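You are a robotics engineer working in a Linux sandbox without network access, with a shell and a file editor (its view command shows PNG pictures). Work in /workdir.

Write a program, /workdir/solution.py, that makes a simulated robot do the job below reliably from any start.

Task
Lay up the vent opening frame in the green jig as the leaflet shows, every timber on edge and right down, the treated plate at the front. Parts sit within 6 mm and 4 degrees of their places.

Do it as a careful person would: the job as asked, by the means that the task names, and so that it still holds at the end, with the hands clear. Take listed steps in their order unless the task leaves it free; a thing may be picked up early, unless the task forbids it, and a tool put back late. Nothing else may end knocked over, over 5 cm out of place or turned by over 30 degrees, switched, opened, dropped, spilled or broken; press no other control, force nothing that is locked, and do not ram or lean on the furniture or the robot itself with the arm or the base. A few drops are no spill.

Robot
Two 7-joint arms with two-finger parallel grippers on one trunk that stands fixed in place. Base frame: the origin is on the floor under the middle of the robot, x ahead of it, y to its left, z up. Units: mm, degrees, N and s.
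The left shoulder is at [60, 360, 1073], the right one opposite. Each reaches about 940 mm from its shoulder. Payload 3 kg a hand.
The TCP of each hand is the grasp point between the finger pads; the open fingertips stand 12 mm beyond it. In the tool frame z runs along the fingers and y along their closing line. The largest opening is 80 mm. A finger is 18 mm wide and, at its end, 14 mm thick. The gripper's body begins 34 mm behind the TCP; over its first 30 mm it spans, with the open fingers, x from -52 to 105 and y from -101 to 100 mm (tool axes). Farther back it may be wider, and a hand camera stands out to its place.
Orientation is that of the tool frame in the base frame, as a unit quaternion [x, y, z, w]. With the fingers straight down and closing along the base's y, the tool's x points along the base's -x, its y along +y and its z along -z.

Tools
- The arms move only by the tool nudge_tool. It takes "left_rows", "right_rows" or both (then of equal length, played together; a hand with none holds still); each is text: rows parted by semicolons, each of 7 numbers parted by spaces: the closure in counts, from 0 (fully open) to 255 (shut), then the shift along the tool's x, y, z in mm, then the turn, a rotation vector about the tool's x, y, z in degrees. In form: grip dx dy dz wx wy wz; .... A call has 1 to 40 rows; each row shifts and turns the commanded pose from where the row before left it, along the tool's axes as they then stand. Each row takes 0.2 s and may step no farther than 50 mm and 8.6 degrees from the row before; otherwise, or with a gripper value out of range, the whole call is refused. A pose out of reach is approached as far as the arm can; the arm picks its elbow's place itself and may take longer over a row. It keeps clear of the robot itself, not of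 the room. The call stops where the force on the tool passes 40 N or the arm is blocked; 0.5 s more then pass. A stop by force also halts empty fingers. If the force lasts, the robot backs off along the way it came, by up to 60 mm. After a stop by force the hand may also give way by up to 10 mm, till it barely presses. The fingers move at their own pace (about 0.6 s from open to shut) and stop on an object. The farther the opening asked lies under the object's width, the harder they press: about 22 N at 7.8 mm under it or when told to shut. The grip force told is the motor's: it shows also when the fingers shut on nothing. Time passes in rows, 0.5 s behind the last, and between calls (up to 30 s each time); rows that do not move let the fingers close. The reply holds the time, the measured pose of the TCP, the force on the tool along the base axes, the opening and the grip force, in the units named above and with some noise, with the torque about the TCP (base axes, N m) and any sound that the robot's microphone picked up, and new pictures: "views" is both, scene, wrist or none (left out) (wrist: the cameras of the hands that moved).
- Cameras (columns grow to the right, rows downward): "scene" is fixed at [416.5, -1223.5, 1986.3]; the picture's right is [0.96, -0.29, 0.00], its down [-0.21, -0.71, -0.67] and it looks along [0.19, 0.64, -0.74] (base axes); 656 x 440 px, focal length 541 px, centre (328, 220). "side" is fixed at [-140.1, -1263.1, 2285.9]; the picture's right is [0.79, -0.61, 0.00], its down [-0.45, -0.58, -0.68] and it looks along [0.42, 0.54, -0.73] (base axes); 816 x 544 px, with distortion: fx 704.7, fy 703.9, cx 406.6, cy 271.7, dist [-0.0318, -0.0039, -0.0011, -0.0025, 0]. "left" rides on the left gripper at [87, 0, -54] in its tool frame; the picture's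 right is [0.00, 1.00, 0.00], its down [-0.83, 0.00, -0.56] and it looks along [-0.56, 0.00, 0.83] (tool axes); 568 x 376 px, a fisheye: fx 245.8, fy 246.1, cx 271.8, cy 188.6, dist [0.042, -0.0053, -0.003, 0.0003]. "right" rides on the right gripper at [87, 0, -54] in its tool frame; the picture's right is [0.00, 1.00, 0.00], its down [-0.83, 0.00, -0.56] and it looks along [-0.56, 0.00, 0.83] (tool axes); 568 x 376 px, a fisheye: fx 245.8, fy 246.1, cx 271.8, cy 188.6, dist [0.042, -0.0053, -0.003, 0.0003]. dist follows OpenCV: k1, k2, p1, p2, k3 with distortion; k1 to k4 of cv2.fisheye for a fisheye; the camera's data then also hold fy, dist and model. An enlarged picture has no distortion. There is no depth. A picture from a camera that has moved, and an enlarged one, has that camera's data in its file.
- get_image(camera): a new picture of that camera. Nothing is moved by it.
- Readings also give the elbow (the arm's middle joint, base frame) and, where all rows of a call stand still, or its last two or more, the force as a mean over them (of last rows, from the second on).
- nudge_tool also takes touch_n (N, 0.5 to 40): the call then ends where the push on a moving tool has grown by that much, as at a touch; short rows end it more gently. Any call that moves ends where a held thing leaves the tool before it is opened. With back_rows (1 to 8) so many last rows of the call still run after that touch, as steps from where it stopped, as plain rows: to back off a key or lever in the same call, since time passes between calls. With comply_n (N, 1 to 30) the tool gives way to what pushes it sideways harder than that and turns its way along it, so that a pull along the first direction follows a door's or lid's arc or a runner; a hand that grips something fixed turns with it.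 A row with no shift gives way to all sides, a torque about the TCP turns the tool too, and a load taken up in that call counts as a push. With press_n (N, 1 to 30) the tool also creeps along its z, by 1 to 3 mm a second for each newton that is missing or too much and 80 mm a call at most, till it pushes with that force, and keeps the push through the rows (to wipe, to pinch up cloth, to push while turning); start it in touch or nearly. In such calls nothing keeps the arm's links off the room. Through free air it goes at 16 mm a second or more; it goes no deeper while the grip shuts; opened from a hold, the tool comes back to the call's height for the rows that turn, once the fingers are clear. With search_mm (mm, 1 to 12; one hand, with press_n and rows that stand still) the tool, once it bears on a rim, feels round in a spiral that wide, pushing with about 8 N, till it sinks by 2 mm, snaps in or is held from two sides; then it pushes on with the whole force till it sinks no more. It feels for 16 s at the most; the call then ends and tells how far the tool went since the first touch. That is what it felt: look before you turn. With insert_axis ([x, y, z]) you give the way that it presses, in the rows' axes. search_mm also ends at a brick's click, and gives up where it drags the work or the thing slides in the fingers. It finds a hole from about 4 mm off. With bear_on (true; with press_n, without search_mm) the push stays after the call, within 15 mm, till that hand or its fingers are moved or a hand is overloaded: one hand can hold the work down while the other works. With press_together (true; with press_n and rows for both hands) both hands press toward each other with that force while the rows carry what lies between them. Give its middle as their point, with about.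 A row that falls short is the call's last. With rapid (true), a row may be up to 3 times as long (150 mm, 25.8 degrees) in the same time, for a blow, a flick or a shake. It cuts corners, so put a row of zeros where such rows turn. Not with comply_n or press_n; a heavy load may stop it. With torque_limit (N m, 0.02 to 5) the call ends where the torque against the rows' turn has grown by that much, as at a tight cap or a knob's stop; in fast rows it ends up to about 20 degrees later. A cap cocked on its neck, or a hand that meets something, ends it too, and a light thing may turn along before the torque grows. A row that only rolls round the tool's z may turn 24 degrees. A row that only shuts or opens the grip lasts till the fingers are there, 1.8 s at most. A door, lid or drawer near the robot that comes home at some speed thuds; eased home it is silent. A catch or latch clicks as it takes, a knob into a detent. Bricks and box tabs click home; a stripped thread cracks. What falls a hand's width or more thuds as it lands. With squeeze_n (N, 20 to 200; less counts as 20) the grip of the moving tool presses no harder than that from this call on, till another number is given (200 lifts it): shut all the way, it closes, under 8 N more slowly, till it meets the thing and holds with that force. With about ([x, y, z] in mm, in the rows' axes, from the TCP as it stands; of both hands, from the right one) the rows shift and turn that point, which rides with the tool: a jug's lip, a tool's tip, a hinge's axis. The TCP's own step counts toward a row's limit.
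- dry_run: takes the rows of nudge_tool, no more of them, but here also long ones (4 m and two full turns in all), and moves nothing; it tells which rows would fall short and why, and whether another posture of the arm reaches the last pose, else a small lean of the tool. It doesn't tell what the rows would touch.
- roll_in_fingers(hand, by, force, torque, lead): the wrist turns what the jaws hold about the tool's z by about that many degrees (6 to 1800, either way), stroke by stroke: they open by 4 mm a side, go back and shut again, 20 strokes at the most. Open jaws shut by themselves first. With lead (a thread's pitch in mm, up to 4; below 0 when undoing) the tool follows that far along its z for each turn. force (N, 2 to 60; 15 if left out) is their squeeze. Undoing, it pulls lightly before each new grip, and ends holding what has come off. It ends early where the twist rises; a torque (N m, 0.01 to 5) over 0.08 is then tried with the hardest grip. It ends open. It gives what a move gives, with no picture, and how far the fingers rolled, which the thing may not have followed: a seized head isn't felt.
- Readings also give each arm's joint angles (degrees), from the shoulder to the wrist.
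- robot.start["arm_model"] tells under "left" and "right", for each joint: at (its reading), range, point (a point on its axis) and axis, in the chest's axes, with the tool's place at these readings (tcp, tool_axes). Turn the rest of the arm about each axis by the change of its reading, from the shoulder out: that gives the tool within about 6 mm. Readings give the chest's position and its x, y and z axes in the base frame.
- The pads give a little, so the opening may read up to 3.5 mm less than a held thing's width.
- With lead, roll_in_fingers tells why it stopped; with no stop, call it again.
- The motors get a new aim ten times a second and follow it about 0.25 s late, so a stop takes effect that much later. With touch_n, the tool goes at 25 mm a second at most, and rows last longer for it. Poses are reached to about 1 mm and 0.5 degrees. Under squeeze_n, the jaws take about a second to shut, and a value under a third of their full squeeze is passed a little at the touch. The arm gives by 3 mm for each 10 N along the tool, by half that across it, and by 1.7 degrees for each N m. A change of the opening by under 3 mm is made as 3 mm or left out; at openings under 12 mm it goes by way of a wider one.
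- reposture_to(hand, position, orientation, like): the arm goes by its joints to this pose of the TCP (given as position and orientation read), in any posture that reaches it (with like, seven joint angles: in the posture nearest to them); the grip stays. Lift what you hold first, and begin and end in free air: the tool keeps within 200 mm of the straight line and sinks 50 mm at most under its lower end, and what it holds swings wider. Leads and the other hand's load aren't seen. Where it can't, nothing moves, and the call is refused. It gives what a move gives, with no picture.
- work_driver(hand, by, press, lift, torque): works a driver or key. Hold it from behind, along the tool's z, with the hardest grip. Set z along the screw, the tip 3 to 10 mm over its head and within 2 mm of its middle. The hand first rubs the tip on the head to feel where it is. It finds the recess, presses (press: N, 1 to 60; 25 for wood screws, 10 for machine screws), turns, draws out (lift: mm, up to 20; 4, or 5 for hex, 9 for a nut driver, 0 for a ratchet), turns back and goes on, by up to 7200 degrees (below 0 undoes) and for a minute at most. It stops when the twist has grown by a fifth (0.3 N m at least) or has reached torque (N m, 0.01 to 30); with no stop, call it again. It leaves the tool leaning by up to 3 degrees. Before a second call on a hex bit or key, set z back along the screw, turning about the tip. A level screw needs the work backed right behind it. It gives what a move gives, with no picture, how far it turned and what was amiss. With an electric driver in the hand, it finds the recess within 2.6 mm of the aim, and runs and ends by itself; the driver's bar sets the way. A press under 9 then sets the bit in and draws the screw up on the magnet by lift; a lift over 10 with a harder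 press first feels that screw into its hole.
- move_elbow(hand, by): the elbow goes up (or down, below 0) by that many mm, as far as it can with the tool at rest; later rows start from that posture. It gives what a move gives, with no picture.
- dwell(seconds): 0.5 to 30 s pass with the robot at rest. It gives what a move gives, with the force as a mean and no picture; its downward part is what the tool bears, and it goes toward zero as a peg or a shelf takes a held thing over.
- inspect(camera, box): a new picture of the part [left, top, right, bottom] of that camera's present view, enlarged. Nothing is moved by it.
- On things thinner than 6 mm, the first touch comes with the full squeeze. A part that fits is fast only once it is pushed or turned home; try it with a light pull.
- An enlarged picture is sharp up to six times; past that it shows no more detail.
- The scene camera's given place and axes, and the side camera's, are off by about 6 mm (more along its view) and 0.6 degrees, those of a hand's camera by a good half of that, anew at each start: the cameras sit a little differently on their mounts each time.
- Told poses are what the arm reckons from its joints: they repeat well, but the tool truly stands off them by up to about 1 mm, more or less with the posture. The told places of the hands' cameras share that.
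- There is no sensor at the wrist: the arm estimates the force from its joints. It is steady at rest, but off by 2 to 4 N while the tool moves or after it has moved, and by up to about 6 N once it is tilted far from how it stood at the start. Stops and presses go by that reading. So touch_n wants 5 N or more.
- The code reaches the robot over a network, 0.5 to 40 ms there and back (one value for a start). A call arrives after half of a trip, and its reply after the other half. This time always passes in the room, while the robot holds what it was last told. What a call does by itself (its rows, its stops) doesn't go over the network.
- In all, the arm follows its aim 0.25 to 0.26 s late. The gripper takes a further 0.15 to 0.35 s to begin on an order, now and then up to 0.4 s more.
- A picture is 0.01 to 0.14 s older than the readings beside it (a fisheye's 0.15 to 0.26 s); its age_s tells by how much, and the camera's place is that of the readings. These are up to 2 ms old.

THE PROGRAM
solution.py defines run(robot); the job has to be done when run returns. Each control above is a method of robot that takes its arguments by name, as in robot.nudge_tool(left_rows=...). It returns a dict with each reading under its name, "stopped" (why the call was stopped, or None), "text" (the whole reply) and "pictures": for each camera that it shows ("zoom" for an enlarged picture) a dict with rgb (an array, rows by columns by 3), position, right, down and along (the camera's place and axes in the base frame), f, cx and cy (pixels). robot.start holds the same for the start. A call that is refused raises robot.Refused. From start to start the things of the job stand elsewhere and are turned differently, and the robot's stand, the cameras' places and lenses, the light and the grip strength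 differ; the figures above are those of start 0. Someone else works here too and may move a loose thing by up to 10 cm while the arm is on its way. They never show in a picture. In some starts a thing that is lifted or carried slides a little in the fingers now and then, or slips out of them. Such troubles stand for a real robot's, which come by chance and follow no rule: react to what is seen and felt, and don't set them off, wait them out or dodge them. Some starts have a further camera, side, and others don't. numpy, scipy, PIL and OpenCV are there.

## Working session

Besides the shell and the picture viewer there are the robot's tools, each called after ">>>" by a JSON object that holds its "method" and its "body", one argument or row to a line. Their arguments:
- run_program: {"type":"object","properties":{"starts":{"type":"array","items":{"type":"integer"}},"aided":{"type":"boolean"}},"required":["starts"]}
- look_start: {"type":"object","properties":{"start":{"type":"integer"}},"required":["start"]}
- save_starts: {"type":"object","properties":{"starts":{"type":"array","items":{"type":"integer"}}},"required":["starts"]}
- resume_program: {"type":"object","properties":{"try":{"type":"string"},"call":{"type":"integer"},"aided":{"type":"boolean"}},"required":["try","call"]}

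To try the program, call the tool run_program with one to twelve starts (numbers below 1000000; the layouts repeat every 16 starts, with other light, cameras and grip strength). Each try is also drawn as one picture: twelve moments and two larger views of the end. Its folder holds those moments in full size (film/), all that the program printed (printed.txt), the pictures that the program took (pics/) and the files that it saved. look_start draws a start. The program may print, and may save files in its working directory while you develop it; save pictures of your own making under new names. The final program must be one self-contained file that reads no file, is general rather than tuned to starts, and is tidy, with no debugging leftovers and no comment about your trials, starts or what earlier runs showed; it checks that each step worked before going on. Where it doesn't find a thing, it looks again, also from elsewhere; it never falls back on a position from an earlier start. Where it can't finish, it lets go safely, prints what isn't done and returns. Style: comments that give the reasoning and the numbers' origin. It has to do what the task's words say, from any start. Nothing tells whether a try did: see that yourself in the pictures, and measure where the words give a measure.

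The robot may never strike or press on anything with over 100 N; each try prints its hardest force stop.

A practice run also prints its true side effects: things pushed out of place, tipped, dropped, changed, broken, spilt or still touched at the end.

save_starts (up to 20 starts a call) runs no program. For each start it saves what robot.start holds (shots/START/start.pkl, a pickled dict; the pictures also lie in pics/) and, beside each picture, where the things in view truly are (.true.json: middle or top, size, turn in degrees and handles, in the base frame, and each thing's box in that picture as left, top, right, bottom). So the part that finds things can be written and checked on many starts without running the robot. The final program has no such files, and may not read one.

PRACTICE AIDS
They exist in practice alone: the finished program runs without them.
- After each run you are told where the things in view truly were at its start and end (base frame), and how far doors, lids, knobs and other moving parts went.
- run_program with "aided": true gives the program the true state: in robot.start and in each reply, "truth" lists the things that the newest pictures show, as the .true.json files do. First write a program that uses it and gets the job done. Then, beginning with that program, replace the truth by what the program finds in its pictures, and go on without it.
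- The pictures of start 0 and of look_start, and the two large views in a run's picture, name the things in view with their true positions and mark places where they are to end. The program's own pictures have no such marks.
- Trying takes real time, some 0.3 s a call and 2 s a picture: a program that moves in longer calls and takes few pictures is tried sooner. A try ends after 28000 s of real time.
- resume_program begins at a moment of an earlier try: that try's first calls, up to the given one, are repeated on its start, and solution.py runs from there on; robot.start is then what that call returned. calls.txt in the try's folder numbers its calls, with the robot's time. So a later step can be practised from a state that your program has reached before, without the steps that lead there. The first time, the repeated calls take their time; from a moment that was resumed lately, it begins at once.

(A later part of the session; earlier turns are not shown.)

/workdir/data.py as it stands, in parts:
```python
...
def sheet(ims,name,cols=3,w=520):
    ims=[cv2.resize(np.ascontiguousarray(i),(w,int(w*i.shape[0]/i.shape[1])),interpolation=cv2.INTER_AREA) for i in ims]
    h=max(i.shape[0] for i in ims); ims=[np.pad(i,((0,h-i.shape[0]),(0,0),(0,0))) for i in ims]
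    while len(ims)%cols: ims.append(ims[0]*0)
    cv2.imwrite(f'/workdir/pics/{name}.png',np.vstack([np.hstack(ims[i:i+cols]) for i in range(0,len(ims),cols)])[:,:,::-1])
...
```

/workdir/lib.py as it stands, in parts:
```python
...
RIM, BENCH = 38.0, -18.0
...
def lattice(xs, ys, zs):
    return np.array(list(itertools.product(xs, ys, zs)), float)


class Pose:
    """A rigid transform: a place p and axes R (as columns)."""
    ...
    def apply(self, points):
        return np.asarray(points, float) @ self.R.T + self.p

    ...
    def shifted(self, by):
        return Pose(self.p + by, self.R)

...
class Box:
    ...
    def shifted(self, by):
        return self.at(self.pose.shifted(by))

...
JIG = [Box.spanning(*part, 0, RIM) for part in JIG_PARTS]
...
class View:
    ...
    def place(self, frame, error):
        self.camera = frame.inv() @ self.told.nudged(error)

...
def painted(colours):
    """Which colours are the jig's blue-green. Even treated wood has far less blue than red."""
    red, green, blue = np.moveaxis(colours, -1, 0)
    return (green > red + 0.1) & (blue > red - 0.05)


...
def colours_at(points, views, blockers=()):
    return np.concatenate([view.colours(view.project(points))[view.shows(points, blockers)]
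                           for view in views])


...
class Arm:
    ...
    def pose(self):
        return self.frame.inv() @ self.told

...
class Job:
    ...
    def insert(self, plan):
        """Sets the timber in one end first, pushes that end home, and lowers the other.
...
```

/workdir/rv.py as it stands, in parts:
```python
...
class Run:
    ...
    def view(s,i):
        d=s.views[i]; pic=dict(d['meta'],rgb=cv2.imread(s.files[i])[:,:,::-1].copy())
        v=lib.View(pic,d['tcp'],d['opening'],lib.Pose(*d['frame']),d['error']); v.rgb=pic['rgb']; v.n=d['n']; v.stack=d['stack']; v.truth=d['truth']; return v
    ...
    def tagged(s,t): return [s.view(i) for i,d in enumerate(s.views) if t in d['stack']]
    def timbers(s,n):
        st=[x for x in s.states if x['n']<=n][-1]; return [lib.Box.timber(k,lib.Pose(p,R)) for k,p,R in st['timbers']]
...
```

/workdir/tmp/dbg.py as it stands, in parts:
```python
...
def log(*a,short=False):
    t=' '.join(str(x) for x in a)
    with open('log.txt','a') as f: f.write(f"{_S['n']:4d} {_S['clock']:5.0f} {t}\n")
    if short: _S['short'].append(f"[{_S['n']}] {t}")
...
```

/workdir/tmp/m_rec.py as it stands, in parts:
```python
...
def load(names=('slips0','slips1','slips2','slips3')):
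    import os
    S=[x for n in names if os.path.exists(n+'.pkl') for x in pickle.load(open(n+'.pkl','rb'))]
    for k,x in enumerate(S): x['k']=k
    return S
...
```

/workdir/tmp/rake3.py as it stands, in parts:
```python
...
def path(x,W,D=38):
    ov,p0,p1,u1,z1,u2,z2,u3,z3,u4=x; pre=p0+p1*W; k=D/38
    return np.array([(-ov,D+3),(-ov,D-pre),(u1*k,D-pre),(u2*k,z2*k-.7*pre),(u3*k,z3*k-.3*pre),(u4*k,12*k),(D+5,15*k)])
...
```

>>> {"method": "run_program", "body": {
  "starts": [85,86,87,88,89,90,91,92,93,94],
  "aided": true
}}

```text
start 85: the program ran to its end; ended at 28 s after 18 calls; force stops 0; side effects: none; picture: runs/048_start85/film.png
truly, at the start (base frame, mm): treated sole plate middle [768.0, 262.0, 844.0], turned -1.0 degrees; top plate middle [734.0, -561.0, 844.0], turned -3.0 degrees; king stud middle [634.0, 177.0, 844.0], turned 6.0 degrees; king stud middle [829.0, -491.0, 844.0], turned -1.0 degrees; header piece middle [687.0, 349.0, 844.0], turned -1.0 degrees; header piece middle [717.0, -626.0, 844.0], turned 0.0 degrees; jack stud middle [600.0, 447.0, 844.0], turned -4.0 degrees; jack stud middle [932.0, 429.0, 844.0], turned -4.0 degrees; cripple block middle [843.0, 194.0, 844.0], turned -2.0 degrees; cripple block middle [624.0, -466.0, 844.0], turned -8.0 degrees; cripple block middle [517.0, -496.0, 844.0], turned 1.0 degrees; rough sill middle [649.0, -697.0, 844.0], turned -3.0 degrees
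truly, at the end (base frame, mm): treated sole plate middle [768.0, 262.0, 844.0], turned -1.0 degrees; top plate middle [734.0, -561.0, 844.0], turned -3.0 degrees; king stud middle [634.0, 177.0, 844.0], turned 6.0 degrees; king stud middle [829.0, -491.0, 844.0], turned -1.0 degrees; header piece middle [687.0, 349.0, 844.0], turned -1.0 degrees; header piece middle [717.0, -626.0, 844.0], turned 0.0 degrees; jack stud middle [600.0, 447.0, 844.0], turned -4.0 degrees; jack stud middle [932.0, 429.0, 844.0], turned -4.0 degrees; cripple block middle [843.0, 194.0, 844.0], turned -2.0 degrees; cripple block middle [624.0, -466.0, 844.0], turned -8.0 degrees; cripple block middle [517.0, -496.0, 844.0], turned 1.0 degrees; rough sill middle [649.0, -697.0, 844.0], turned -3.0 degrees
Stopped, as the jig wasn't found
Not in place: sole plate, top plate, king stud, king stud, header, header, jack stud, jack stud, cripple, cripple, cripple, sill
[14] STUCK the jig wasn't found
[18] END 23s real, 4 views, open 12

start 86: the program ran to its end; ended at 1283 s after 713 calls; force stops 0; side effects: none; picture: runs/048_start86/film.png
truly, at the start (base frame, mm): treated sole plate middle [790.0, 253.0, 844.0], turned 2.0 degrees; top plate middle [769.0, -552.0, 844.0], turned 3.0 degrees; king stud middle [602.0, 187.0, 844.0], turned -1.0 degrees; king stud middle [821.0, -481.0, 844.0], turned 1.0 degrees; header piece middle [736.0, 337.0, 844.0], turned 0.0 degrees; header piece middle [678.0, -638.0, 844.0], turned -3.0 degrees; jack stud middle [566.0, 408.0, 844.0], turned -4.0 degrees; jack stud middle [790.0, 400.0, 844.0], turned 2.0 degrees; cripple block middle [917.0, 164.0, 844.0], turned 4.0 degrees; cripple block middle [596.0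, -460.0, 844.0], turned -1.0 degrees; cripple block middle [505.0, -477.0, 844.0], turned 1.0 degrees; rough sill middle [749.0, -742.0, 844.0], turned -2.0 degrees
truly, at the end (base frame, mm): treated sole plate middle [548.0, -150.0, 862.0], turned -90.0 degrees; top plate middle [872.0, -150.0, 862.0], turned 90.0 degrees; king stud middle [711.0, 73.0, 862.0], turned 0.0 degrees; king stud middle [711.0, -372.0, 862.0], turned 0.0 degrees; header piece middle [796.0, -148.0, 862.0], turned 90.0 degrees; header piece middle [834.0, -149.0, 862.0], turned 90.0 degrees; jack stud middle [671.0, -334.0, 862.0], turned 0.0 degrees; jack stud middle [673.0, 35.0, 862.0], turned 0.0 degrees; cripple block middle [603.0, -6.0, 862.0], turned 0.0 degrees; cripple block middle [602.0, -296.0, 862.0], turned 0.0 degrees; cripple block middle [603.0, -150.0, 862.0], turned 0.0 degrees; rough sill middle [659.0, -148.0, 862.0], turned 90.0 degrees
Looking again, as a timber isn't where it was
Looking again, as a timber slipped from the fingers
Looking again, as FORCED drop
Looking again, as a timber slipped from the fingers
Looking again, as FORCED drop
The frame is laid up.
[275] FAKE move [ 60.8 -23.6   0. ]
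[284] MISHAP a timber isn't where it was [ 86. 464.  26.]
[317] MISHAP a timber slipped from the fingers [-60. 399.  75.]
[351] MISHAP FORCED drop [-125.  353.   75.]
[469] MISHAP a timber slipped from the fingers [-84. 353.  80.]
[623] MISHAP FORCED drop [  28. -520.  163.]
[713] END 1116s real, 154 views, open 0

start 87: the program ran to its end; ended at 1030 s after 576 calls; force stops 0; side effects: none; picture: runs/048_start87/film.png
truly, at the start (base frame, mm): treated sole plate middle [698.0, 257.0, 844.0], turned 0.0 degrees; top plate middle [751.0, -554.0, 844.0], turned 1.0 degrees; king stud middle [604.0, 180.0, 844.0], turned -1.0 degrees; king stud middle [838.0, -484.0, 844.0], turned -1.0 degrees; header piece middle [698.0, 322.0, 844.0], turned 3.0 degrees; header piece middle [767.0, -639.0, 844.0], turned 0.0 degrees; jack stud middle [549.0, 446.0, 844.0], turned 13.0 degrees; jack stud middle [819.0, 451.0, 844.0], turned 25.0 degrees; cripple block middle [836.0, 189.0, 844.0], turned 1.0 degrees; cripple block middle [614.0, -475.0, 844.0], turned -10.0 degrees; cripple block middle [490.0, -478.0, 844.0], turned -16.0 degrees; rough sill middle [715.0, -729.0, 844.0], turned 8.0 degrees
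truly, at the end (base frame, mm): treated sole plate middle [548.0, -150.0, 862.0], turned -90.0 degrees; top plate middle [873.0, -149.0, 862.0], turned 90.0 degrees; king stud middle [712.0, 72.0, 862.0], turned 0.0 degrees; king stud middle [712.0, -372.0, 862.0], turned 0.0 degrees; header piece middle [796.0, -149.0, 862.0], turned 90.0 degrees; header piece middle [835.0, -149.0, 862.0], turned 90.0 degrees; jack stud middle [671.0, 33.0, 862.0], turned 0.0 degrees; jack stud middle [672.0, -334.0, 862.0], turned 0.0 degrees; cripple block middle [602.0, -6.0, 862.0], turned 0.0 degrees; cripple block middle [602.0, -295.0, 862.0], turned 0.0 degrees; cripple block middle [603.0, -149.0, 862.0], turned 1.0 degrees; rough sill middle [659.0, -149.0, 862.0], turned 90.0 degrees
Looking again, as FORCED drop
Looking again, as FORCED drop
The frame is laid up.
[348] MISHAP FORCED drop [-47. 415.  75.]
[497] MISHAP FORCED drop [-100. -108.  161.]
[576] END 888s real, 123 views, open 0

start 88: the program ran to its end; ended at 2203 s after 1240 calls; force stops 0; side effects: none; picture: runs/048_start88/film.png
truly, at the start (base frame, mm): treated sole plate middle [756.0, 260.0, 844.0], turned 0.0 degrees; top plate middle [796.0, -566.0, 844.0], turned 0.0 degrees; king stud middle [621.0, 191.0, 844.0], turned 1.0 degrees; king stud middle [819.0, -484.0, 844.0], turned 4.0 degrees; header piece middle [677.0, 351.0, 844.0], turned 2.0 degrees; header piece middle [751.0, -647.0, 844.0], turned -3.0 degrees; jack stud middle [615.0, 456.0, 844.0], turned 4.0 degrees; jack stud middle [923.0, 438.0, 844.0], turned 15.0 degrees; cripple block middle [840.0, 180.0, 844.0], turned -1.0 degrees; cripple block middle [619.0, -483.0, 844.0], turned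 4.0 degrees; cripple block middle [486.0, -521.0, 844.0], turned -23.0 degrees; rough sill middle [683.0, -758.0, 844.0], turned -1.0 degrees
truly, at the end (base frame, mm): 
Looking again, as FORCED drop
Looking again, as a timber slipped from the fingers
Looking again, as a timber slipped from the fingers
Looking again, as the fingers met something
Looking again, as FORCED drop
Looking again, as a timber slipped from the fingers
Looking again, as FORCED drop
The frame is laid up.
[660] MISHAP a timber slipped from the fingers [-32. 501.  74.]
[690] MISHAP a timber slipped from the fingers [-32. 499.  75.]
[729] FAKE move [ 44.3 -36.4   0. ]
[740] MISHAP the fingers met something [-140.  311.   26.]
[779] MISHAP FORCED drop [-53. 177. 173.]
[861] MISHAP a timber slipped from the fingers [-15. 330. 165.]
[998] MISHAP FORCED drop [ 34. 454.  74.]
[1240] END 1757s real, 270 views, open 0

start 89: the program ran to its end; ended at 2084 s after 1180 calls; force stops 2, the hardest at 40 N; side effects: vf king2 was dropped, not set down; vf king1 was dropped, not set down; picture: runs/048_start89/film.png
truly, at the start (base frame, mm): treated sole plate middle [778.0, 270.0, 844.0], turned 3.0 degrees; top plate middle [684.0, -545.0, 844.0], turned -1.0 degrees; king stud middle [588.0, 170.0, 844.0], turned 2.0 degrees; king stud middle [835.0, -478.0, 844.0], turned 1.0 degrees; header piece middle [690.0, 343.0, 844.0], turned 2.0 degrees; header piece middle [711.0, -641.0, 844.0], turned 0.0 degrees; jack stud middle [564.0, 446.0, 844.0], turned -24.0 degrees; jack stud middle [783.0, 458.0, 844.0], turned -27.0 degrees; cripple block middle [818.0, 184.0, 844.0], turned 9.0 degrees; cripple block middle [621.0, -479.0, 844.0], turned -8.0 degrees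; cripple block middle [488.0, -470.0, 844.0], turned -18.0 degrees; rough sill middle [655.0, -743.0, 844.0], turned 1.0 degrees
truly, at the end (base frame, mm): treated sole plate middle [548.0, -150.0, 862.0], turned -90.0 degrees; top plate middle [873.0, -151.0, 862.0], turned -90.0 degrees; king stud middle [710.0, 72.0, 862.0], turned 0.0 degrees; king stud middle [712.0, -371.0, 862.0], turned 0.0 degrees; header piece middle [796.0, -150.0, 862.0], turned 90.0 degrees; header piece middle [834.0, -150.0, 862.0], turned 90.0 degrees; jack stud middle [673.0, -333.0, 862.0], turned 0.0 degrees; jack stud middle [671.0, 33.0, 862.0], turned 0.0 degrees; cripple block middle [603.0, -150.0, 862.0], turned -180.0 degrees; cripple block middle [602.0, -294.0, 862.0], turned 0.0 degrees; cripple block middle [602.0, -6.0, 862.0], turned 0.0 degrees; rough sill middle [659.0, -150.0, 862.0], turned 90.0 degrees
Looking again, as a timber isn't where it was
Looking again, as a timber doesn't sit as it should
Looking again, as FORCED drop
Looking again, as FORCED drop
Looking again, as a timber slipped from the fingers
Looking again, as FORCED drop
Looking again, as a timber slipped from the fingers
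Looking again, as a timber slipped from the fingers
The frame is laid up.
[175] MISHAP a timber doesn't sit as it should [162.   0.  44.]
[226] MISHAP FORCED drop [ -4. 224. 174.]
[265] MISHAP FORCED drop [  31. -246.  168.]
[453] MISHAP a timber slipped from the fingers [  79. -352.  155.]
[630] MISHAP FORCED drop [ 93.   1. 176.]
[760] MISHAP a timber slipped from the fingers [-146.  597.  109.]
[1074] MISHAP a timber slipped from the fingers [-105.  357.   54.]
[1180] END 1697s real, 253 views, open 0

start 90: the program ran to its end; ended at 1253 s after 698 calls; force stops 0; side effects: none; picture: runs/048_start90/film.png
truly, at the start (base frame, mm): treated sole plate middle [732.0, 265.0, 844.0], turned -1.0 degrees; top plate middle [785.0, -557.0, 844.0], turned -4.0 degrees; king stud middle [631.0, 188.0, 844.0], turned -1.0 degrees; king stud middle [837.0, -472.0, 844.0], turned 0.0 degrees; header piece middle [690.0, 335.0, 844.0], turned -1.0 degrees; header piece middle [700.0, -650.0, 844.0], turned 0.0 degrees; jack stud middle [546.0, 427.0, 844.0], turned -3.0 degrees; jack stud middle [801.0, 447.0, 844.0], turned -21.0 degrees; cripple block middle [845.0, 188.0, 844.0], turned -6.0 degrees; cripple block middle [635.0, -463.0, 844.0], turned -1.0 degrees; cripple block middle [487.0, -489.0, 844.0], turned 3.0 degrees; rough sill middle [665.0, -742.0, 844.0], turned 7.0 degrees
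truly, at the end (base frame, mm): treated sole plate middle [548.0, -149.0, 862.0], turned 90.0 degrees; top plate middle [872.0, -149.0, 862.0], turned -90.0 degrees; king stud middle [710.0, 73.0, 862.0], turned 0.0 degrees; king stud middle [711.0, -372.0, 862.0], turned 0.0 degrees; header piece middle [795.0, -149.0, 862.0], turned 90.0 degrees; header piece middle [834.0, -150.0, 862.0], turned 90.0 degrees; jack stud middle [671.0, 34.0, 862.0], turned 0.0 degrees; jack stud middle [671.0, -334.0, 862.0], turned 0.0 degrees; cripple block middle [603.0, -150.0, 862.0], turned 0.0 degrees; cripple block middle [603.0, -295.0, 862.0], turned 0.0 degrees; cripple block middle [602.0, -6.0, 862.0], turned 1.0 degrees; rough sill middle [659.0, -150.0, 862.0], turned 90.0 degrees
Looking again, as the sole plate doesn't go into its place
Looking again, as FORCED drop
Looking again, as FORCED drop
The frame is laid up.
[89] FAKE move [-10.4   1.3   0. ]
[134] MISHAP the sole plate doesn't go into its place [-162.    0.   44.]
[138] MISHAP FORCED drop [-102.  304.  141.]
[365] MISHAP FORCED drop [ 76.   9. 175.]
[440] MISHAP FORCED drop [ 80.   2. 174.]
[698] END 1079s real, 156 views, open 0

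start 91: the program ran to its end; ended at 642 s after 367 calls; force stops 0; side effects: none; picture: runs/048_start91/film.png
truly, at the start (base frame, mm): treated sole plate middle [694.0, 262.0, 844.0], turned -2.0 degrees; top plate middle [775.0, -552.0, 844.0], turned 2.0 degrees; king stud middle [635.0, 190.0, 844.0], turned 0.0 degrees; king stud middle [823.0, -470.0, 844.0], turned -1.0 degrees; header piece middle [652.0, 335.0, 844.0], turned 0.0 degrees; header piece middle [822.0, -637.0, 844.0], turned 3.0 degrees; jack stud middle [608.0, 409.0, 844.0], turned -3.0 degrees; jack stud middle [844.0, 455.0, 844.0], turned 9.0 degrees; cripple block middle [847.0, 171.0, 844.0], turned -13.0 degrees; cripple block middle [593.0, -463.0, 844.0], turned 1.0 degrees; cripple block middle [482.0, -466.0, 844.0], turned 0.0 degrees; rough sill middle [685.0, -742.0, 844.0], turned 9.0 degrees
truly, at the end (base frame, mm): treated sole plate middle [548.0, -150.0, 862.0], turned -90.0 degrees; top plate middle [873.0, -149.0, 862.0], turned 90.0 degrees; king stud middle [711.0, 72.0, 862.0], turned 0.0 degrees; king stud middle [711.0, -372.0, 862.0], turned 0.0 degrees; header piece middle [652.0, 336.0, 844.0], turned 0.0 degrees; header piece middle [825.0, -267.0, 924.0], turned 99.0 degrees; jack stud middle [608.0, 409.0, 844.0], turned -3.0 degrees; jack stud middle [844.0, 455.0, 844.0], turned 9.0 degrees; cripple block middle [896.0, 244.0, 819.0], turned -54.0 degrees; cripple block middle [593.0, -463.0, 844.0], turned 1.0 degrees; cripple block middle [482.0, -466.0, 844.0], turned 0.0 degrees; rough sill middle [685.0, -742.0, 844.0], turned 9.0 degrees
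Looking again, as FORCED drop
Looking again, as FORCED drop
Stopped, as no header can be got to its place
Not in place: header, header, jack stud, jack stud, cripple, cripple, cripple, sill
[200] MISHAP FORCED drop [ -3. 225. 174.]
[342] MISHAP FORCED drop [ 90. -20. 175.]
[364] STUCK no header can be got to its place
[367] END 1674s real, 85 views, open 8

start 92: the program ran to its end; ended at 697 s after 403 calls; force stops 0; side effects: vf sole on the floor; picture: runs/048_start92/film.png
truly, at the start (base frame, mm): treated sole plate middle [751.0, 264.0, 844.0], turned -2.0 degrees; top plate middle [745.0, -565.0, 844.0], turned -3.0 degrees; king stud middle [647.0, 184.0, 844.0], turned 7.0 degrees; king stud middle [818.0, -466.0, 844.0], turned 0.0 degrees; header piece middle [789.0, 334.0, 844.0], turned 0.0 degrees; header piece middle [698.0, -653.0, 844.0], turned 0.0 degrees; jack stud middle [560.0, 426.0, 844.0], turned -13.0 degrees; jack stud middle [920.0, 440.0, 844.0], turned -18.0 degrees; cripple block middle [850.0, 186.0, 844.0], turned -14.0 degrees; cripple block middle [612.0, -469.0, 844.0], turned -1.0 degrees; cripple block middle [485.0, -488.0, 844.0], turned -6.0 degrees; rough sill middle [746.0, -711.0, 844.0], turned 1.0 degrees
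truly, at the end (base frame, mm): treated sole plate middle [434.0, -163.0, 19.0], turned -69.0 degrees; top plate middle [745.0, -565.0, 844.0], turned -3.0 degrees; king stud middle [647.0, 184.0, 844.0], turned 7.0 degrees; king stud middle [818.0, -466.0, 844.0], turned 0.0 degrees; header piece middle [789.0, 334.0, 844.0], turned 0.0 degrees; header piece middle [698.0, -653.0, 844.0], turned 0.0 degrees; jack stud middle [560.0, 426.0, 844.0], turned -13.0 degrees; jack stud middle [920.0, 440.0, 844.0], turned -18.0 degrees; cripple block middle [850.0, 186.0, 844.0], turned -14.0 degrees; cripple block middle [612.0, -469.0, 844.0], turned -1.0 degrees; cripple block middle [485.0, -488.0, 844.0], turned -6.0 degrees; rough sill middle [746.0, -711.0, 844.0], turned 1.0 degrees
Looking again, as FORCED drop
Looking again, as FORCED drop
Stopped, as not found: sole plate
Not in place: sole plate, top plate, king stud, king stud, header, header, jack stud, jack stud, cripple, cripple, cripple, sill
[102] MISHAP FORCED drop [-144.   38.  152.]
[145] MISHAP FORCED drop [-162.   -2.  153.]
[400] STUCK not found: sole plate
[403] END 613s real, 103 views, open 12

start 93: the program ran to its end; ended at 1213 s after 678 calls; force stops 0; side effects: none; picture: runs/048_start93/film.png
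truly, at the start (base frame, mm): treated sole plate middle [704.0, 265.0, 844.0], turned 0.0 degrees; top plate middle [731.0, -539.0, 844.0], turned 0.0 degrees; king stud middle [651.0, 187.0, 844.0], turned -4.0 degrees; king stud middle [849.0, -461.0, 844.0], turned 0.0 degrees; header piece middle [733.0, 334.0, 844.0], turned -3.0 degrees; header piece middle [763.0, -601.0, 844.0], turned -2.0 degrees; jack stud middle [611.0, 461.0, 844.0], turned 16.0 degrees; jack stud middle [879.0, 433.0, 844.0], turned 20.0 degrees; cripple block middle [913.0, 172.0, 844.0], turned -6.0 degrees; cripple block middle [629.0, -461.0, 844.0], turned 0.0 degrees; cripple block middle [523.0, -479.0, 844.0], turned 11.0 degrees; rough sill middle [624.0, -741.0, 844.0], turned 13.0 degrees
truly, at the end (base frame, mm): treated sole plate middle [548.0, -150.0, 862.0], turned -90.0 degrees; top plate middle [872.0, -149.0, 862.0], turned 90.0 degrees; king stud middle [711.0, 73.0, 862.0], turned 0.0 degrees; king stud middle [710.0, -372.0, 862.0], turned 0.0 degrees; header piece middle [795.0, -149.0, 862.0], turned 90.0 degrees; header piece middle [834.0, -149.0, 862.0], turned 90.0 degrees; jack stud middle [673.0, 33.0, 862.0], turned 0.0 degrees; jack stud middle [671.0, -333.0, 862.0], turned 0.0 degrees; cripple block middle [602.0, -150.0, 862.0], turned 0.0 degrees; cripple block middle [602.0, -294.0, 862.0], turned 0.0 degrees; cripple block middle [602.0, -6.0, 862.0], turned 0.0 degrees; rough sill middle [659.0, -151.0, 862.0], turned 90.0 degrees
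Looking again, as FORCED drop
Looking again, as FORCED drop
Looking again, as FORCED drop
Looking again, as a timber isn't where it was
The frame is laid up.
[101] MISHAP FORCED drop [ -8. 565. 139.]
[137] MISHAP FORCED drop [-117.  119.  151.]
[180] MISHAP FORCED drop [-123.   93.  151.]
[300] FAKE move [-12.   8.   0.]
[309] MISHAP a timber isn't where it was [ 126. -304.   26.]
[678] END 1037s real, 146 views, open 0

start 94: the program ran to its end; ended at 1455 s after 824 calls; force stops 0; side effects: none; picture: runs/048_start94/film.png
truly, at the start (base frame, mm): treated sole plate middle [699.0, 250.0, 844.0], turned 1.0 degrees; top plate middle [840.0, -547.0, 844.0], turned 1.0 degrees; king stud middle [600.0, 189.0, 844.0], turned -1.0 degrees; king stud middle [829.0, -472.0, 844.0], turned 1.0 degrees; header piece middle [645.0, 350.0, 844.0], turned 0.0 degrees; header piece middle [813.0, -627.0, 844.0], turned 6.0 degrees; jack stud middle [602.0, 417.0, 844.0], turned -2.0 degrees; jack stud middle [878.0, 444.0, 844.0], turned -7.0 degrees; cripple block middle [873.0, 189.0, 844.0], turned 5.0 degrees; cripple block middle [615.0, -483.0, 844.0], turned 7.0 degrees; cripple block middle [508.0, -543.0, 844.0], turned -9.0 degrees; rough sill middle [706.0, -735.0, 844.0], turned 5.0 degrees
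truly, at the end (base frame, mm): 
Looking again, as FORCED drop
Looking again, as a timber isn't where it was
Looking again, as FORCED drop
Looking again, as FORCED drop
The frame is laid up.
[199] MISHAP FORCED drop [ -4. 224. 174.]
[423] FAKE move [-35.  -57.5   0. ]
[433] MISHAP a timber isn't where it was [-144.  509.   26.]
[519] MISHAP FORCED drop [ -46. -137.  174.]
[592] MISHAP FORCED drop [ -40. -172.  174.]
[824] END 1189s real, 181 views, open 0
```

```bash
cd /workdir; cat > tmp/t4.py <<'E'
import sys; sys.path.insert(0,'/workdir')
import numpy as np, lib, rv, cv2
from lib import *; from data import sheet,draw
r=rv.Run('048_start85'); V=r.tagged('find_jig'); 
sheet([v.rgb for v in V[:2]]+[np.dstack([painted(v.log).astype(np.uint8)*255]*3) for v in V[:2]],'a',4,320)
E
OMP_NUM_THREADS=1 python tmp/t4.py
```

```text
(no output)
```

View /workdir/pics/a.png

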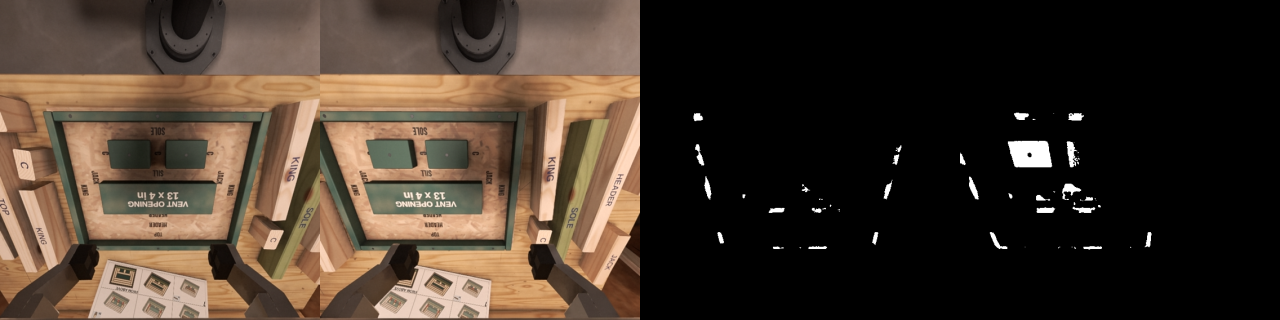

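```bash
cd /workdir; cat > tmp/col.py <<'E'
import sys; sys.path.insert(0,'/workdir')
import numpy as np, lib, rv, glob, os, pickle
from lib import *
np.set_printoptions(suppress=True,linewidth=200,precision=2,floatmode='fixed',sign=' ')
os.chdir('/workdir'); out={}
paint=np.vstack([lattice(range(-130,-80,10),[s*y for s in(-1,1) for y in range(35,115,15)],[RIM]),lattice((-192,192),range(-220,221,40),[RIM]),lattice(range(-180,181,40),(-252,252),[RIM])])
floor=np.vstack([lattice(range(85,170,15),[s*y for s in(-1,1) for y in range(70,220,20)],[0]),lattice(range(-160,160,20),(-200,200),[0])])
bench=lattice((-265,-250,-235),range(-260,261,20),[BENCH])
for f in sorted(glob.glob('runs/04[4-9]*/dbg.pkl')):
    d=os.path.dirname(f); r=rv.Run(d)
    idx=[i for i,v in enumerate(r.views) if 'calibrate' in v['stack']]; sv=[i for i,v in enumerate(r.views) if 'survey' in v['stack']]
    if len(r.files)!=len(r.views): continue
    if len(idx)!=12:
        V=r.tagged('find_jig')
        for v in V: v.place(Pose((711,-150,818)),np.zeros(6))
        sets=[(V,[],[])]
    else:
        sets=[]
        for h,n in enumerate(('right','left')):
            A=r.states[0]['arms'][n]; V=[r.view(i) for i in idx[6*h:6*h+6]]
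            for v in V: v.place(Pose(A[0],A[1]),A[2])
            sets.append((V,[r.view(i) for i in sv[5*h:5*h+5]],r.timbers(r.states[0]['n'])))
    for h,(V,S,T) in enumerate(sets):
        C={k:colours_at(P,V,JIG if k!='paint' else [b.shifted(-3*Z) for b in JIG]) for k,P in (('paint',paint),('floor',floor),('bench',bench))}
        for k,sel in (('plain',[t for t in T if t.kind!='sole plate']),('sole',[t for t in T if t.kind=='sole plate'])):
            if S: C[k]=np.vstack([colours_at(t.pose.apply(lattice(np.linspace(-.8,.8,9)*t.half[0],(-12,12),[44.5*np.sign(t.pose.R[2,2])])),S) for t in sel])
        out[d[5:],h]=C
        print(d[9:],h,' '.join(f"{k[:3]}{np.median(c[:,1:]-c[:,:1],0)}" for k,c in C.items() if len(c)>10),f"L{np.median(C['floor'][:,1]):.1f}",flush=True)
pickle.dump(out,open('tmp/col.pkl','wb'))
E
OMP_NUM_THREADS=1 python tmp/col.py > tmp/o1.txt; sort -t'[' -k2 tmp/o1.txt | awk 'NR<=5||NR%8==0||NR>66'; wc -l tmp/o1.txt
```

```text
start85 0 pai[ 0.07 -0.07] flo[-0.23 -0.46] ben[-0.28 -0.64] L5.2
start82 1 pai[ 0.08 -0.06] flo[-0.26 -0.47] ben[-0.32 -0.66] pla[-0.18 -0.34] sol[-0.12 -0.50] L5.3
start75 0 pai[ 0.16  0.04] flo[-0.14 -0.32] ben[-0.22 -0.56] pla[-0.10 -0.22] L5.3
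start68 0 pai[ 0.16  0.06] flo[-0.14 -0.30] ben[-0.21 -0.53] pla[-0.11 -0.21] L5.3
start79 0 pai[ 0.17  0.03] flo[-0.13 -0.33] ben[-0.20 -0.56] pla[-0.09 -0.23] L5.3
start81 0 pai[ 0.17  0.08] flo[-0.15 -0.31] ben[-0.21 -0.53] pla[-0.11 -0.22] L5.3
start64 0 pai[ 0.19  0.10] flo[-0.13 -0.29] ben[-0.20 -0.51] pla[-0.09 -0.20] L5.2
start76 0 pai[ 0.20  0.10] flo[-0.13 -0.30] ben[-0.19 -0.51] pla[-0.08 -0.20] L5.2
start80 1 pai[ 0.21  0.11] flo[-0.13 -0.26] ben[-0.17 -0.47] pla[-0.09 -0.18] sol[-0.01 -0.33] L5.3
start88 0 pai[ 0.21  0.15] flo[-0.09 -0.18] ben[-0.13 -0.39] pla[-0.06 -0.12] L5.4
start77 1 pai[ 0.22  0.15] flo[-0.09 -0.19] ben[-0.13 -0.38] pla[-0.03 -0.08] sol[-0.00 -0.26] L5.4
start94 1 pai[ 0.23  0.16] flo[-0.10 -0.19] ben[-0.13 -0.37] pla[-0.06 -0.12] sol[ 0.00 -0.24] L5.3
start90 1 pai[ 0.24  0.19] flo[-0.10 -0.20] ben[-0.15 -0.39] pla[-0.06 -0.12] sol[ 0.01 -0.25] L5.1
start70 1 pai[ 0.25  0.17] flo[-0.08 -0.21] ben[-0.13 -0.42] pla[-0.04 -0.12] sol[ 0.04 -0.27] L5.3
start84 1 pai[ 0.25  0.19] flo[-0.08 -0.16] ben[-0.11 -0.33] pla[-0.04 -0.10] sol[ 0.02 -0.21] L5.4
start92 1 pai[ 0.25  0.19] flo[-0.09 -0.20] ben[-0.14 -0.41] pla[-0.04 -0.11] sol[ 0.04 -0.25] L5.4
start87 1 pai[ 0.25  0.23] flo[-0.08 -0.16] ben[-0.13 -0.37] pla[-0.04 -0.08] sol[ 0.04 -0.21] L5.2
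start47 1 pai[ 0.26  0.19] flo[-0.09 -0.21] ben[-0.14 -0.41] pla[-0.04 -0.11] sol[ 0.05 -0.25] L5.3
start51 1 pai[ 0.26  0.20] flo[-0.08 -0.18] ben[-0.12 -0.37] pla[-0.04 -0.11] sol[ 0.03 -0.23] L5.3
start53 1 pai[ 0.29  0.24] flo[-0.04 -0.16] ben[-0.10 -0.36] pla[ 0.00 -0.06] sol[ 0.08 -0.21] L5.3
start49 1 pai[ 0.30  0.24] flo[-0.04 -0.11] ben[-0.07 -0.28] pla[-0.01 -0.05] sol[ 0.06 -0.16] L5.4
start89 0 pai[ 0.34  0.32] flo[ 0.03 -0.01] ben[-0.02 -0.23] pla[ 0.06  0.06] L5.4
75 tmp/o1.txt
```

>>> {"method": "save_starts", "body": {
  "starts": [1000,1001,1002,1003,1004,1005,1006,1007,1008,1009,1010,1011,1012,1013,1014,1015,1016,1017,1018,1019]
}}

```text
shots/1000: start.pkl, pics/000_scene.true.json, pics/000_right.true.json, pics/000_left.true.json, pics/000_side.true.json
shots/1001: start.pkl, pics/000_scene.true.json, pics/000_right.true.json, pics/000_left.true.json, pics/000_side.true.json
shots/1002: start.pkl, pics/000_scene.true.json, pics/000_right.true.json, pics/000_left.true.json, pics/000_side.true.json
shots/1003: start.pkl, pics/000_scene.true.json, pics/000_right.true.json, pics/000_left.true.json, pics/000_side.true.json
shots/1004: start.pkl, pics/000_scene.true.json, pics/000_right.true.json, pics/000_left.true.json, pics/000_side.true.json
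shots/1005: start.pkl, pics/000_scene.true.json, pics/000_right.true.json, pics/000_left.true.json, pics/000_side.true.json
shots/1006: start.pkl, pics/000_scene.true.json, pics/000_right.true.json, pics/000_left.true.json, pics/000_side.true.json
shots/1007: start.pkl, pics/000_scene.true.json, pics/000_right.true.json, pics/000_left.true.json, pics/000_side.true.json
shots/1008: start.pkl, pics/000_scene.true.json, pics/000_right.true.json, pics/000_left.true.json, pics/000_side.true.json
shots/1009: start.pkl, pics/000_scene.true.json, pics/000_right.true.json, pics/000_left.true.json, pics/000_side.true.json
shots/1010: start.pkl, pics/000_scene.true.json, pics/000_right.true.json, pics/000_left.true.json, pics/000_side.true.json
shots/1011: start.pkl, pics/000_scene.true.json, pics/000_right.true.json, pics/000_left.true.json, pics/000_side.true.json
shots/1012: start.pkl, pics/000_scene.true.json, pics/000_right.true.json, pics/000_left.true.json, pics/000_side.true.json
shots/1013: start.pkl, pics/000_scene.true.json, pics/000_right.true.json, pics/000_left.true.json, pics/000_side.true.json
shots/1014: start.pkl, pics/000_scene.true.json, pics/000_right.true.json, pics/000_left.true.json, pics/000_side.true.json
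shots/1015: start.pkl, pics/000_scene.true.json, pics/000_right.true.json, pics/000_left.true.json, pics/000_side.true.json
shots/1016: start.pkl, pics/000_scene.true.json, pics/000_right.true.json, pics/000_left.true.json, pics/000_side.true.json
shots/1017: start.pkl, pics/000_scene.true.json, pics/000_right.true.json, pics/000_left.true.json, pics/000_side.true.json
shots/1018: start.pkl, pics/000_scene.true.json, pics/000_right.true.json, pics/000_left.true.json, pics/000_side.true.json
shots/1019: start.pkl, pics/000_scene.true.json, pics/000_right.true.json, pics/000_left.true.json, pics/000_side.true.json
```

```bash
cd /workdir; cat > tmp/col2.py <<'E'
import sys; sys.path.insert(0,'/workdir')
import numpy as np, lib, rv, glob, os, pickle
from lib import *
np.set_printoptions(suppress=True,linewidth=200,precision=3,floatmode='fixed',sign=' ')
os.chdir('/workdir'); C=pickle.load(open('tmp/col.pkl','rb')); A=[[],[],[]]
def med(views):
    c=np.concatenate([v.log[v.free>0][::9] for v in views]); return np.median(c-c[:,1:2],0)
for (d,h),c in C.items():
    r=rv.Run('runs/'+d); fl=np.median(c['floor']-c['floor'][:,1:2],0); idx=[i for i,v in enumerate(r.views) if 'calibrate' in v['stack']]
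    if h==0: A[0].append(med([r.view(0)])-fl)
    if idx: A[1+h].append(med([r.view(i) for i in idx[6*h:6*h+6]])-fl)
for a in A: print(np.mean(a,0),np.std(a,0),np.min(a,0),np.max(a,0))
F=np.array([np.median(c['floor']-c['floor'][:,1:2],0) for c in C.values()]); print(np.median(F,0),F.std(0),F.min(0),F.max(0))
E
OMP_NUM_THREADS=1 python tmp/col2.py; grep -n "painted\|colours_at\|\.log\b\|View(" src/*.py tmp/reg.py tmp/mock.py| cut -c1-170
```

```text
[-0.033  0.000  0.005] [ 0.012  0.000  0.009] [-0.054  0.000 -0.012] [-0.004  0.000  0.022]
[-0.014  0.000 -0.007] [ 0.005  0.000  0.007] [-0.025  0.000 -0.022] [-0.006  0.000  0.007]
[-0.021  0.000 -0.008] [ 0.007  0.000  0.007] [-0.035  0.000 -0.022] [-0.007  0.000  0.004]
[ 0.108  0.000 -0.130] [ 0.036  0.000  0.035] [-0.028  0.000 -0.223] [ 0.262  0.000 -0.040]
src/c_view.py:20:        self.log = np.log(cv2.GaussianBlur(picture["rgb"].astype(np.float32), (0, 0), 0.7) + 12)
src/c_view.py:30:        free = np.ones(self.log.shape[:2], np.uint8)
src/c_view.py:58:        found = cv2.remap(self.log, grid, None, cv2.INTER_LINEAR, borderMode=cv2.BORDER_REPLICATE)
src/c_view.py:78:            tones = self.log + 0.5 * (np.exp(self.log) / 267) ** 6
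src/c_view.py:125:def painted(colours):
src/c_view.py:146:        paint = painted(view.colours(pixels)).astype(np.float32)
src/c_view.py:188:        paint = painted(view.log).astype(int)
src/c_view.py:249:            step = np.clip(view.log[paper][..., 2] - view.log[wood][..., 2], -0.3, 0.3)
src/c_view.py:250:            white = np.ptp(view.log[paper], axis=-1) < 0.25
src/d_timbers.py:53:    return np.log((support + 0.1) / 0.4)
src/d_timbers.py:133:        gray = np.clip((view.log[..., 1:].mean(-1) - 2.5) * 80, 0, 255).astype(np.uint8)
src/d_timbers.py:330:def colours_at(points, views, blockers=()):
src/d_timbers.py:340:    colours = colours_at(timber.pose.apply(points), views)
src/d_timbers.py:349:    colours = colours_at(points, views, [timber, *blockers])
src/d_timbers.py:350:    return painted(colours).sum() / (len(colours) + 1)
src/e_arm.py:195:        return View(reply["pictures"]["zoom"], self.told.p, self.width,
tmp/reg.py:25:            rgb=cv2.imdecode(d['png'],1)[:,:,::-1].copy(); v=View(dict(d['meta'],rgb=rgb),d['tcp'],d['opening'],Pose(*d['frame']),d['error']); v.rgb=rgb; V.
```

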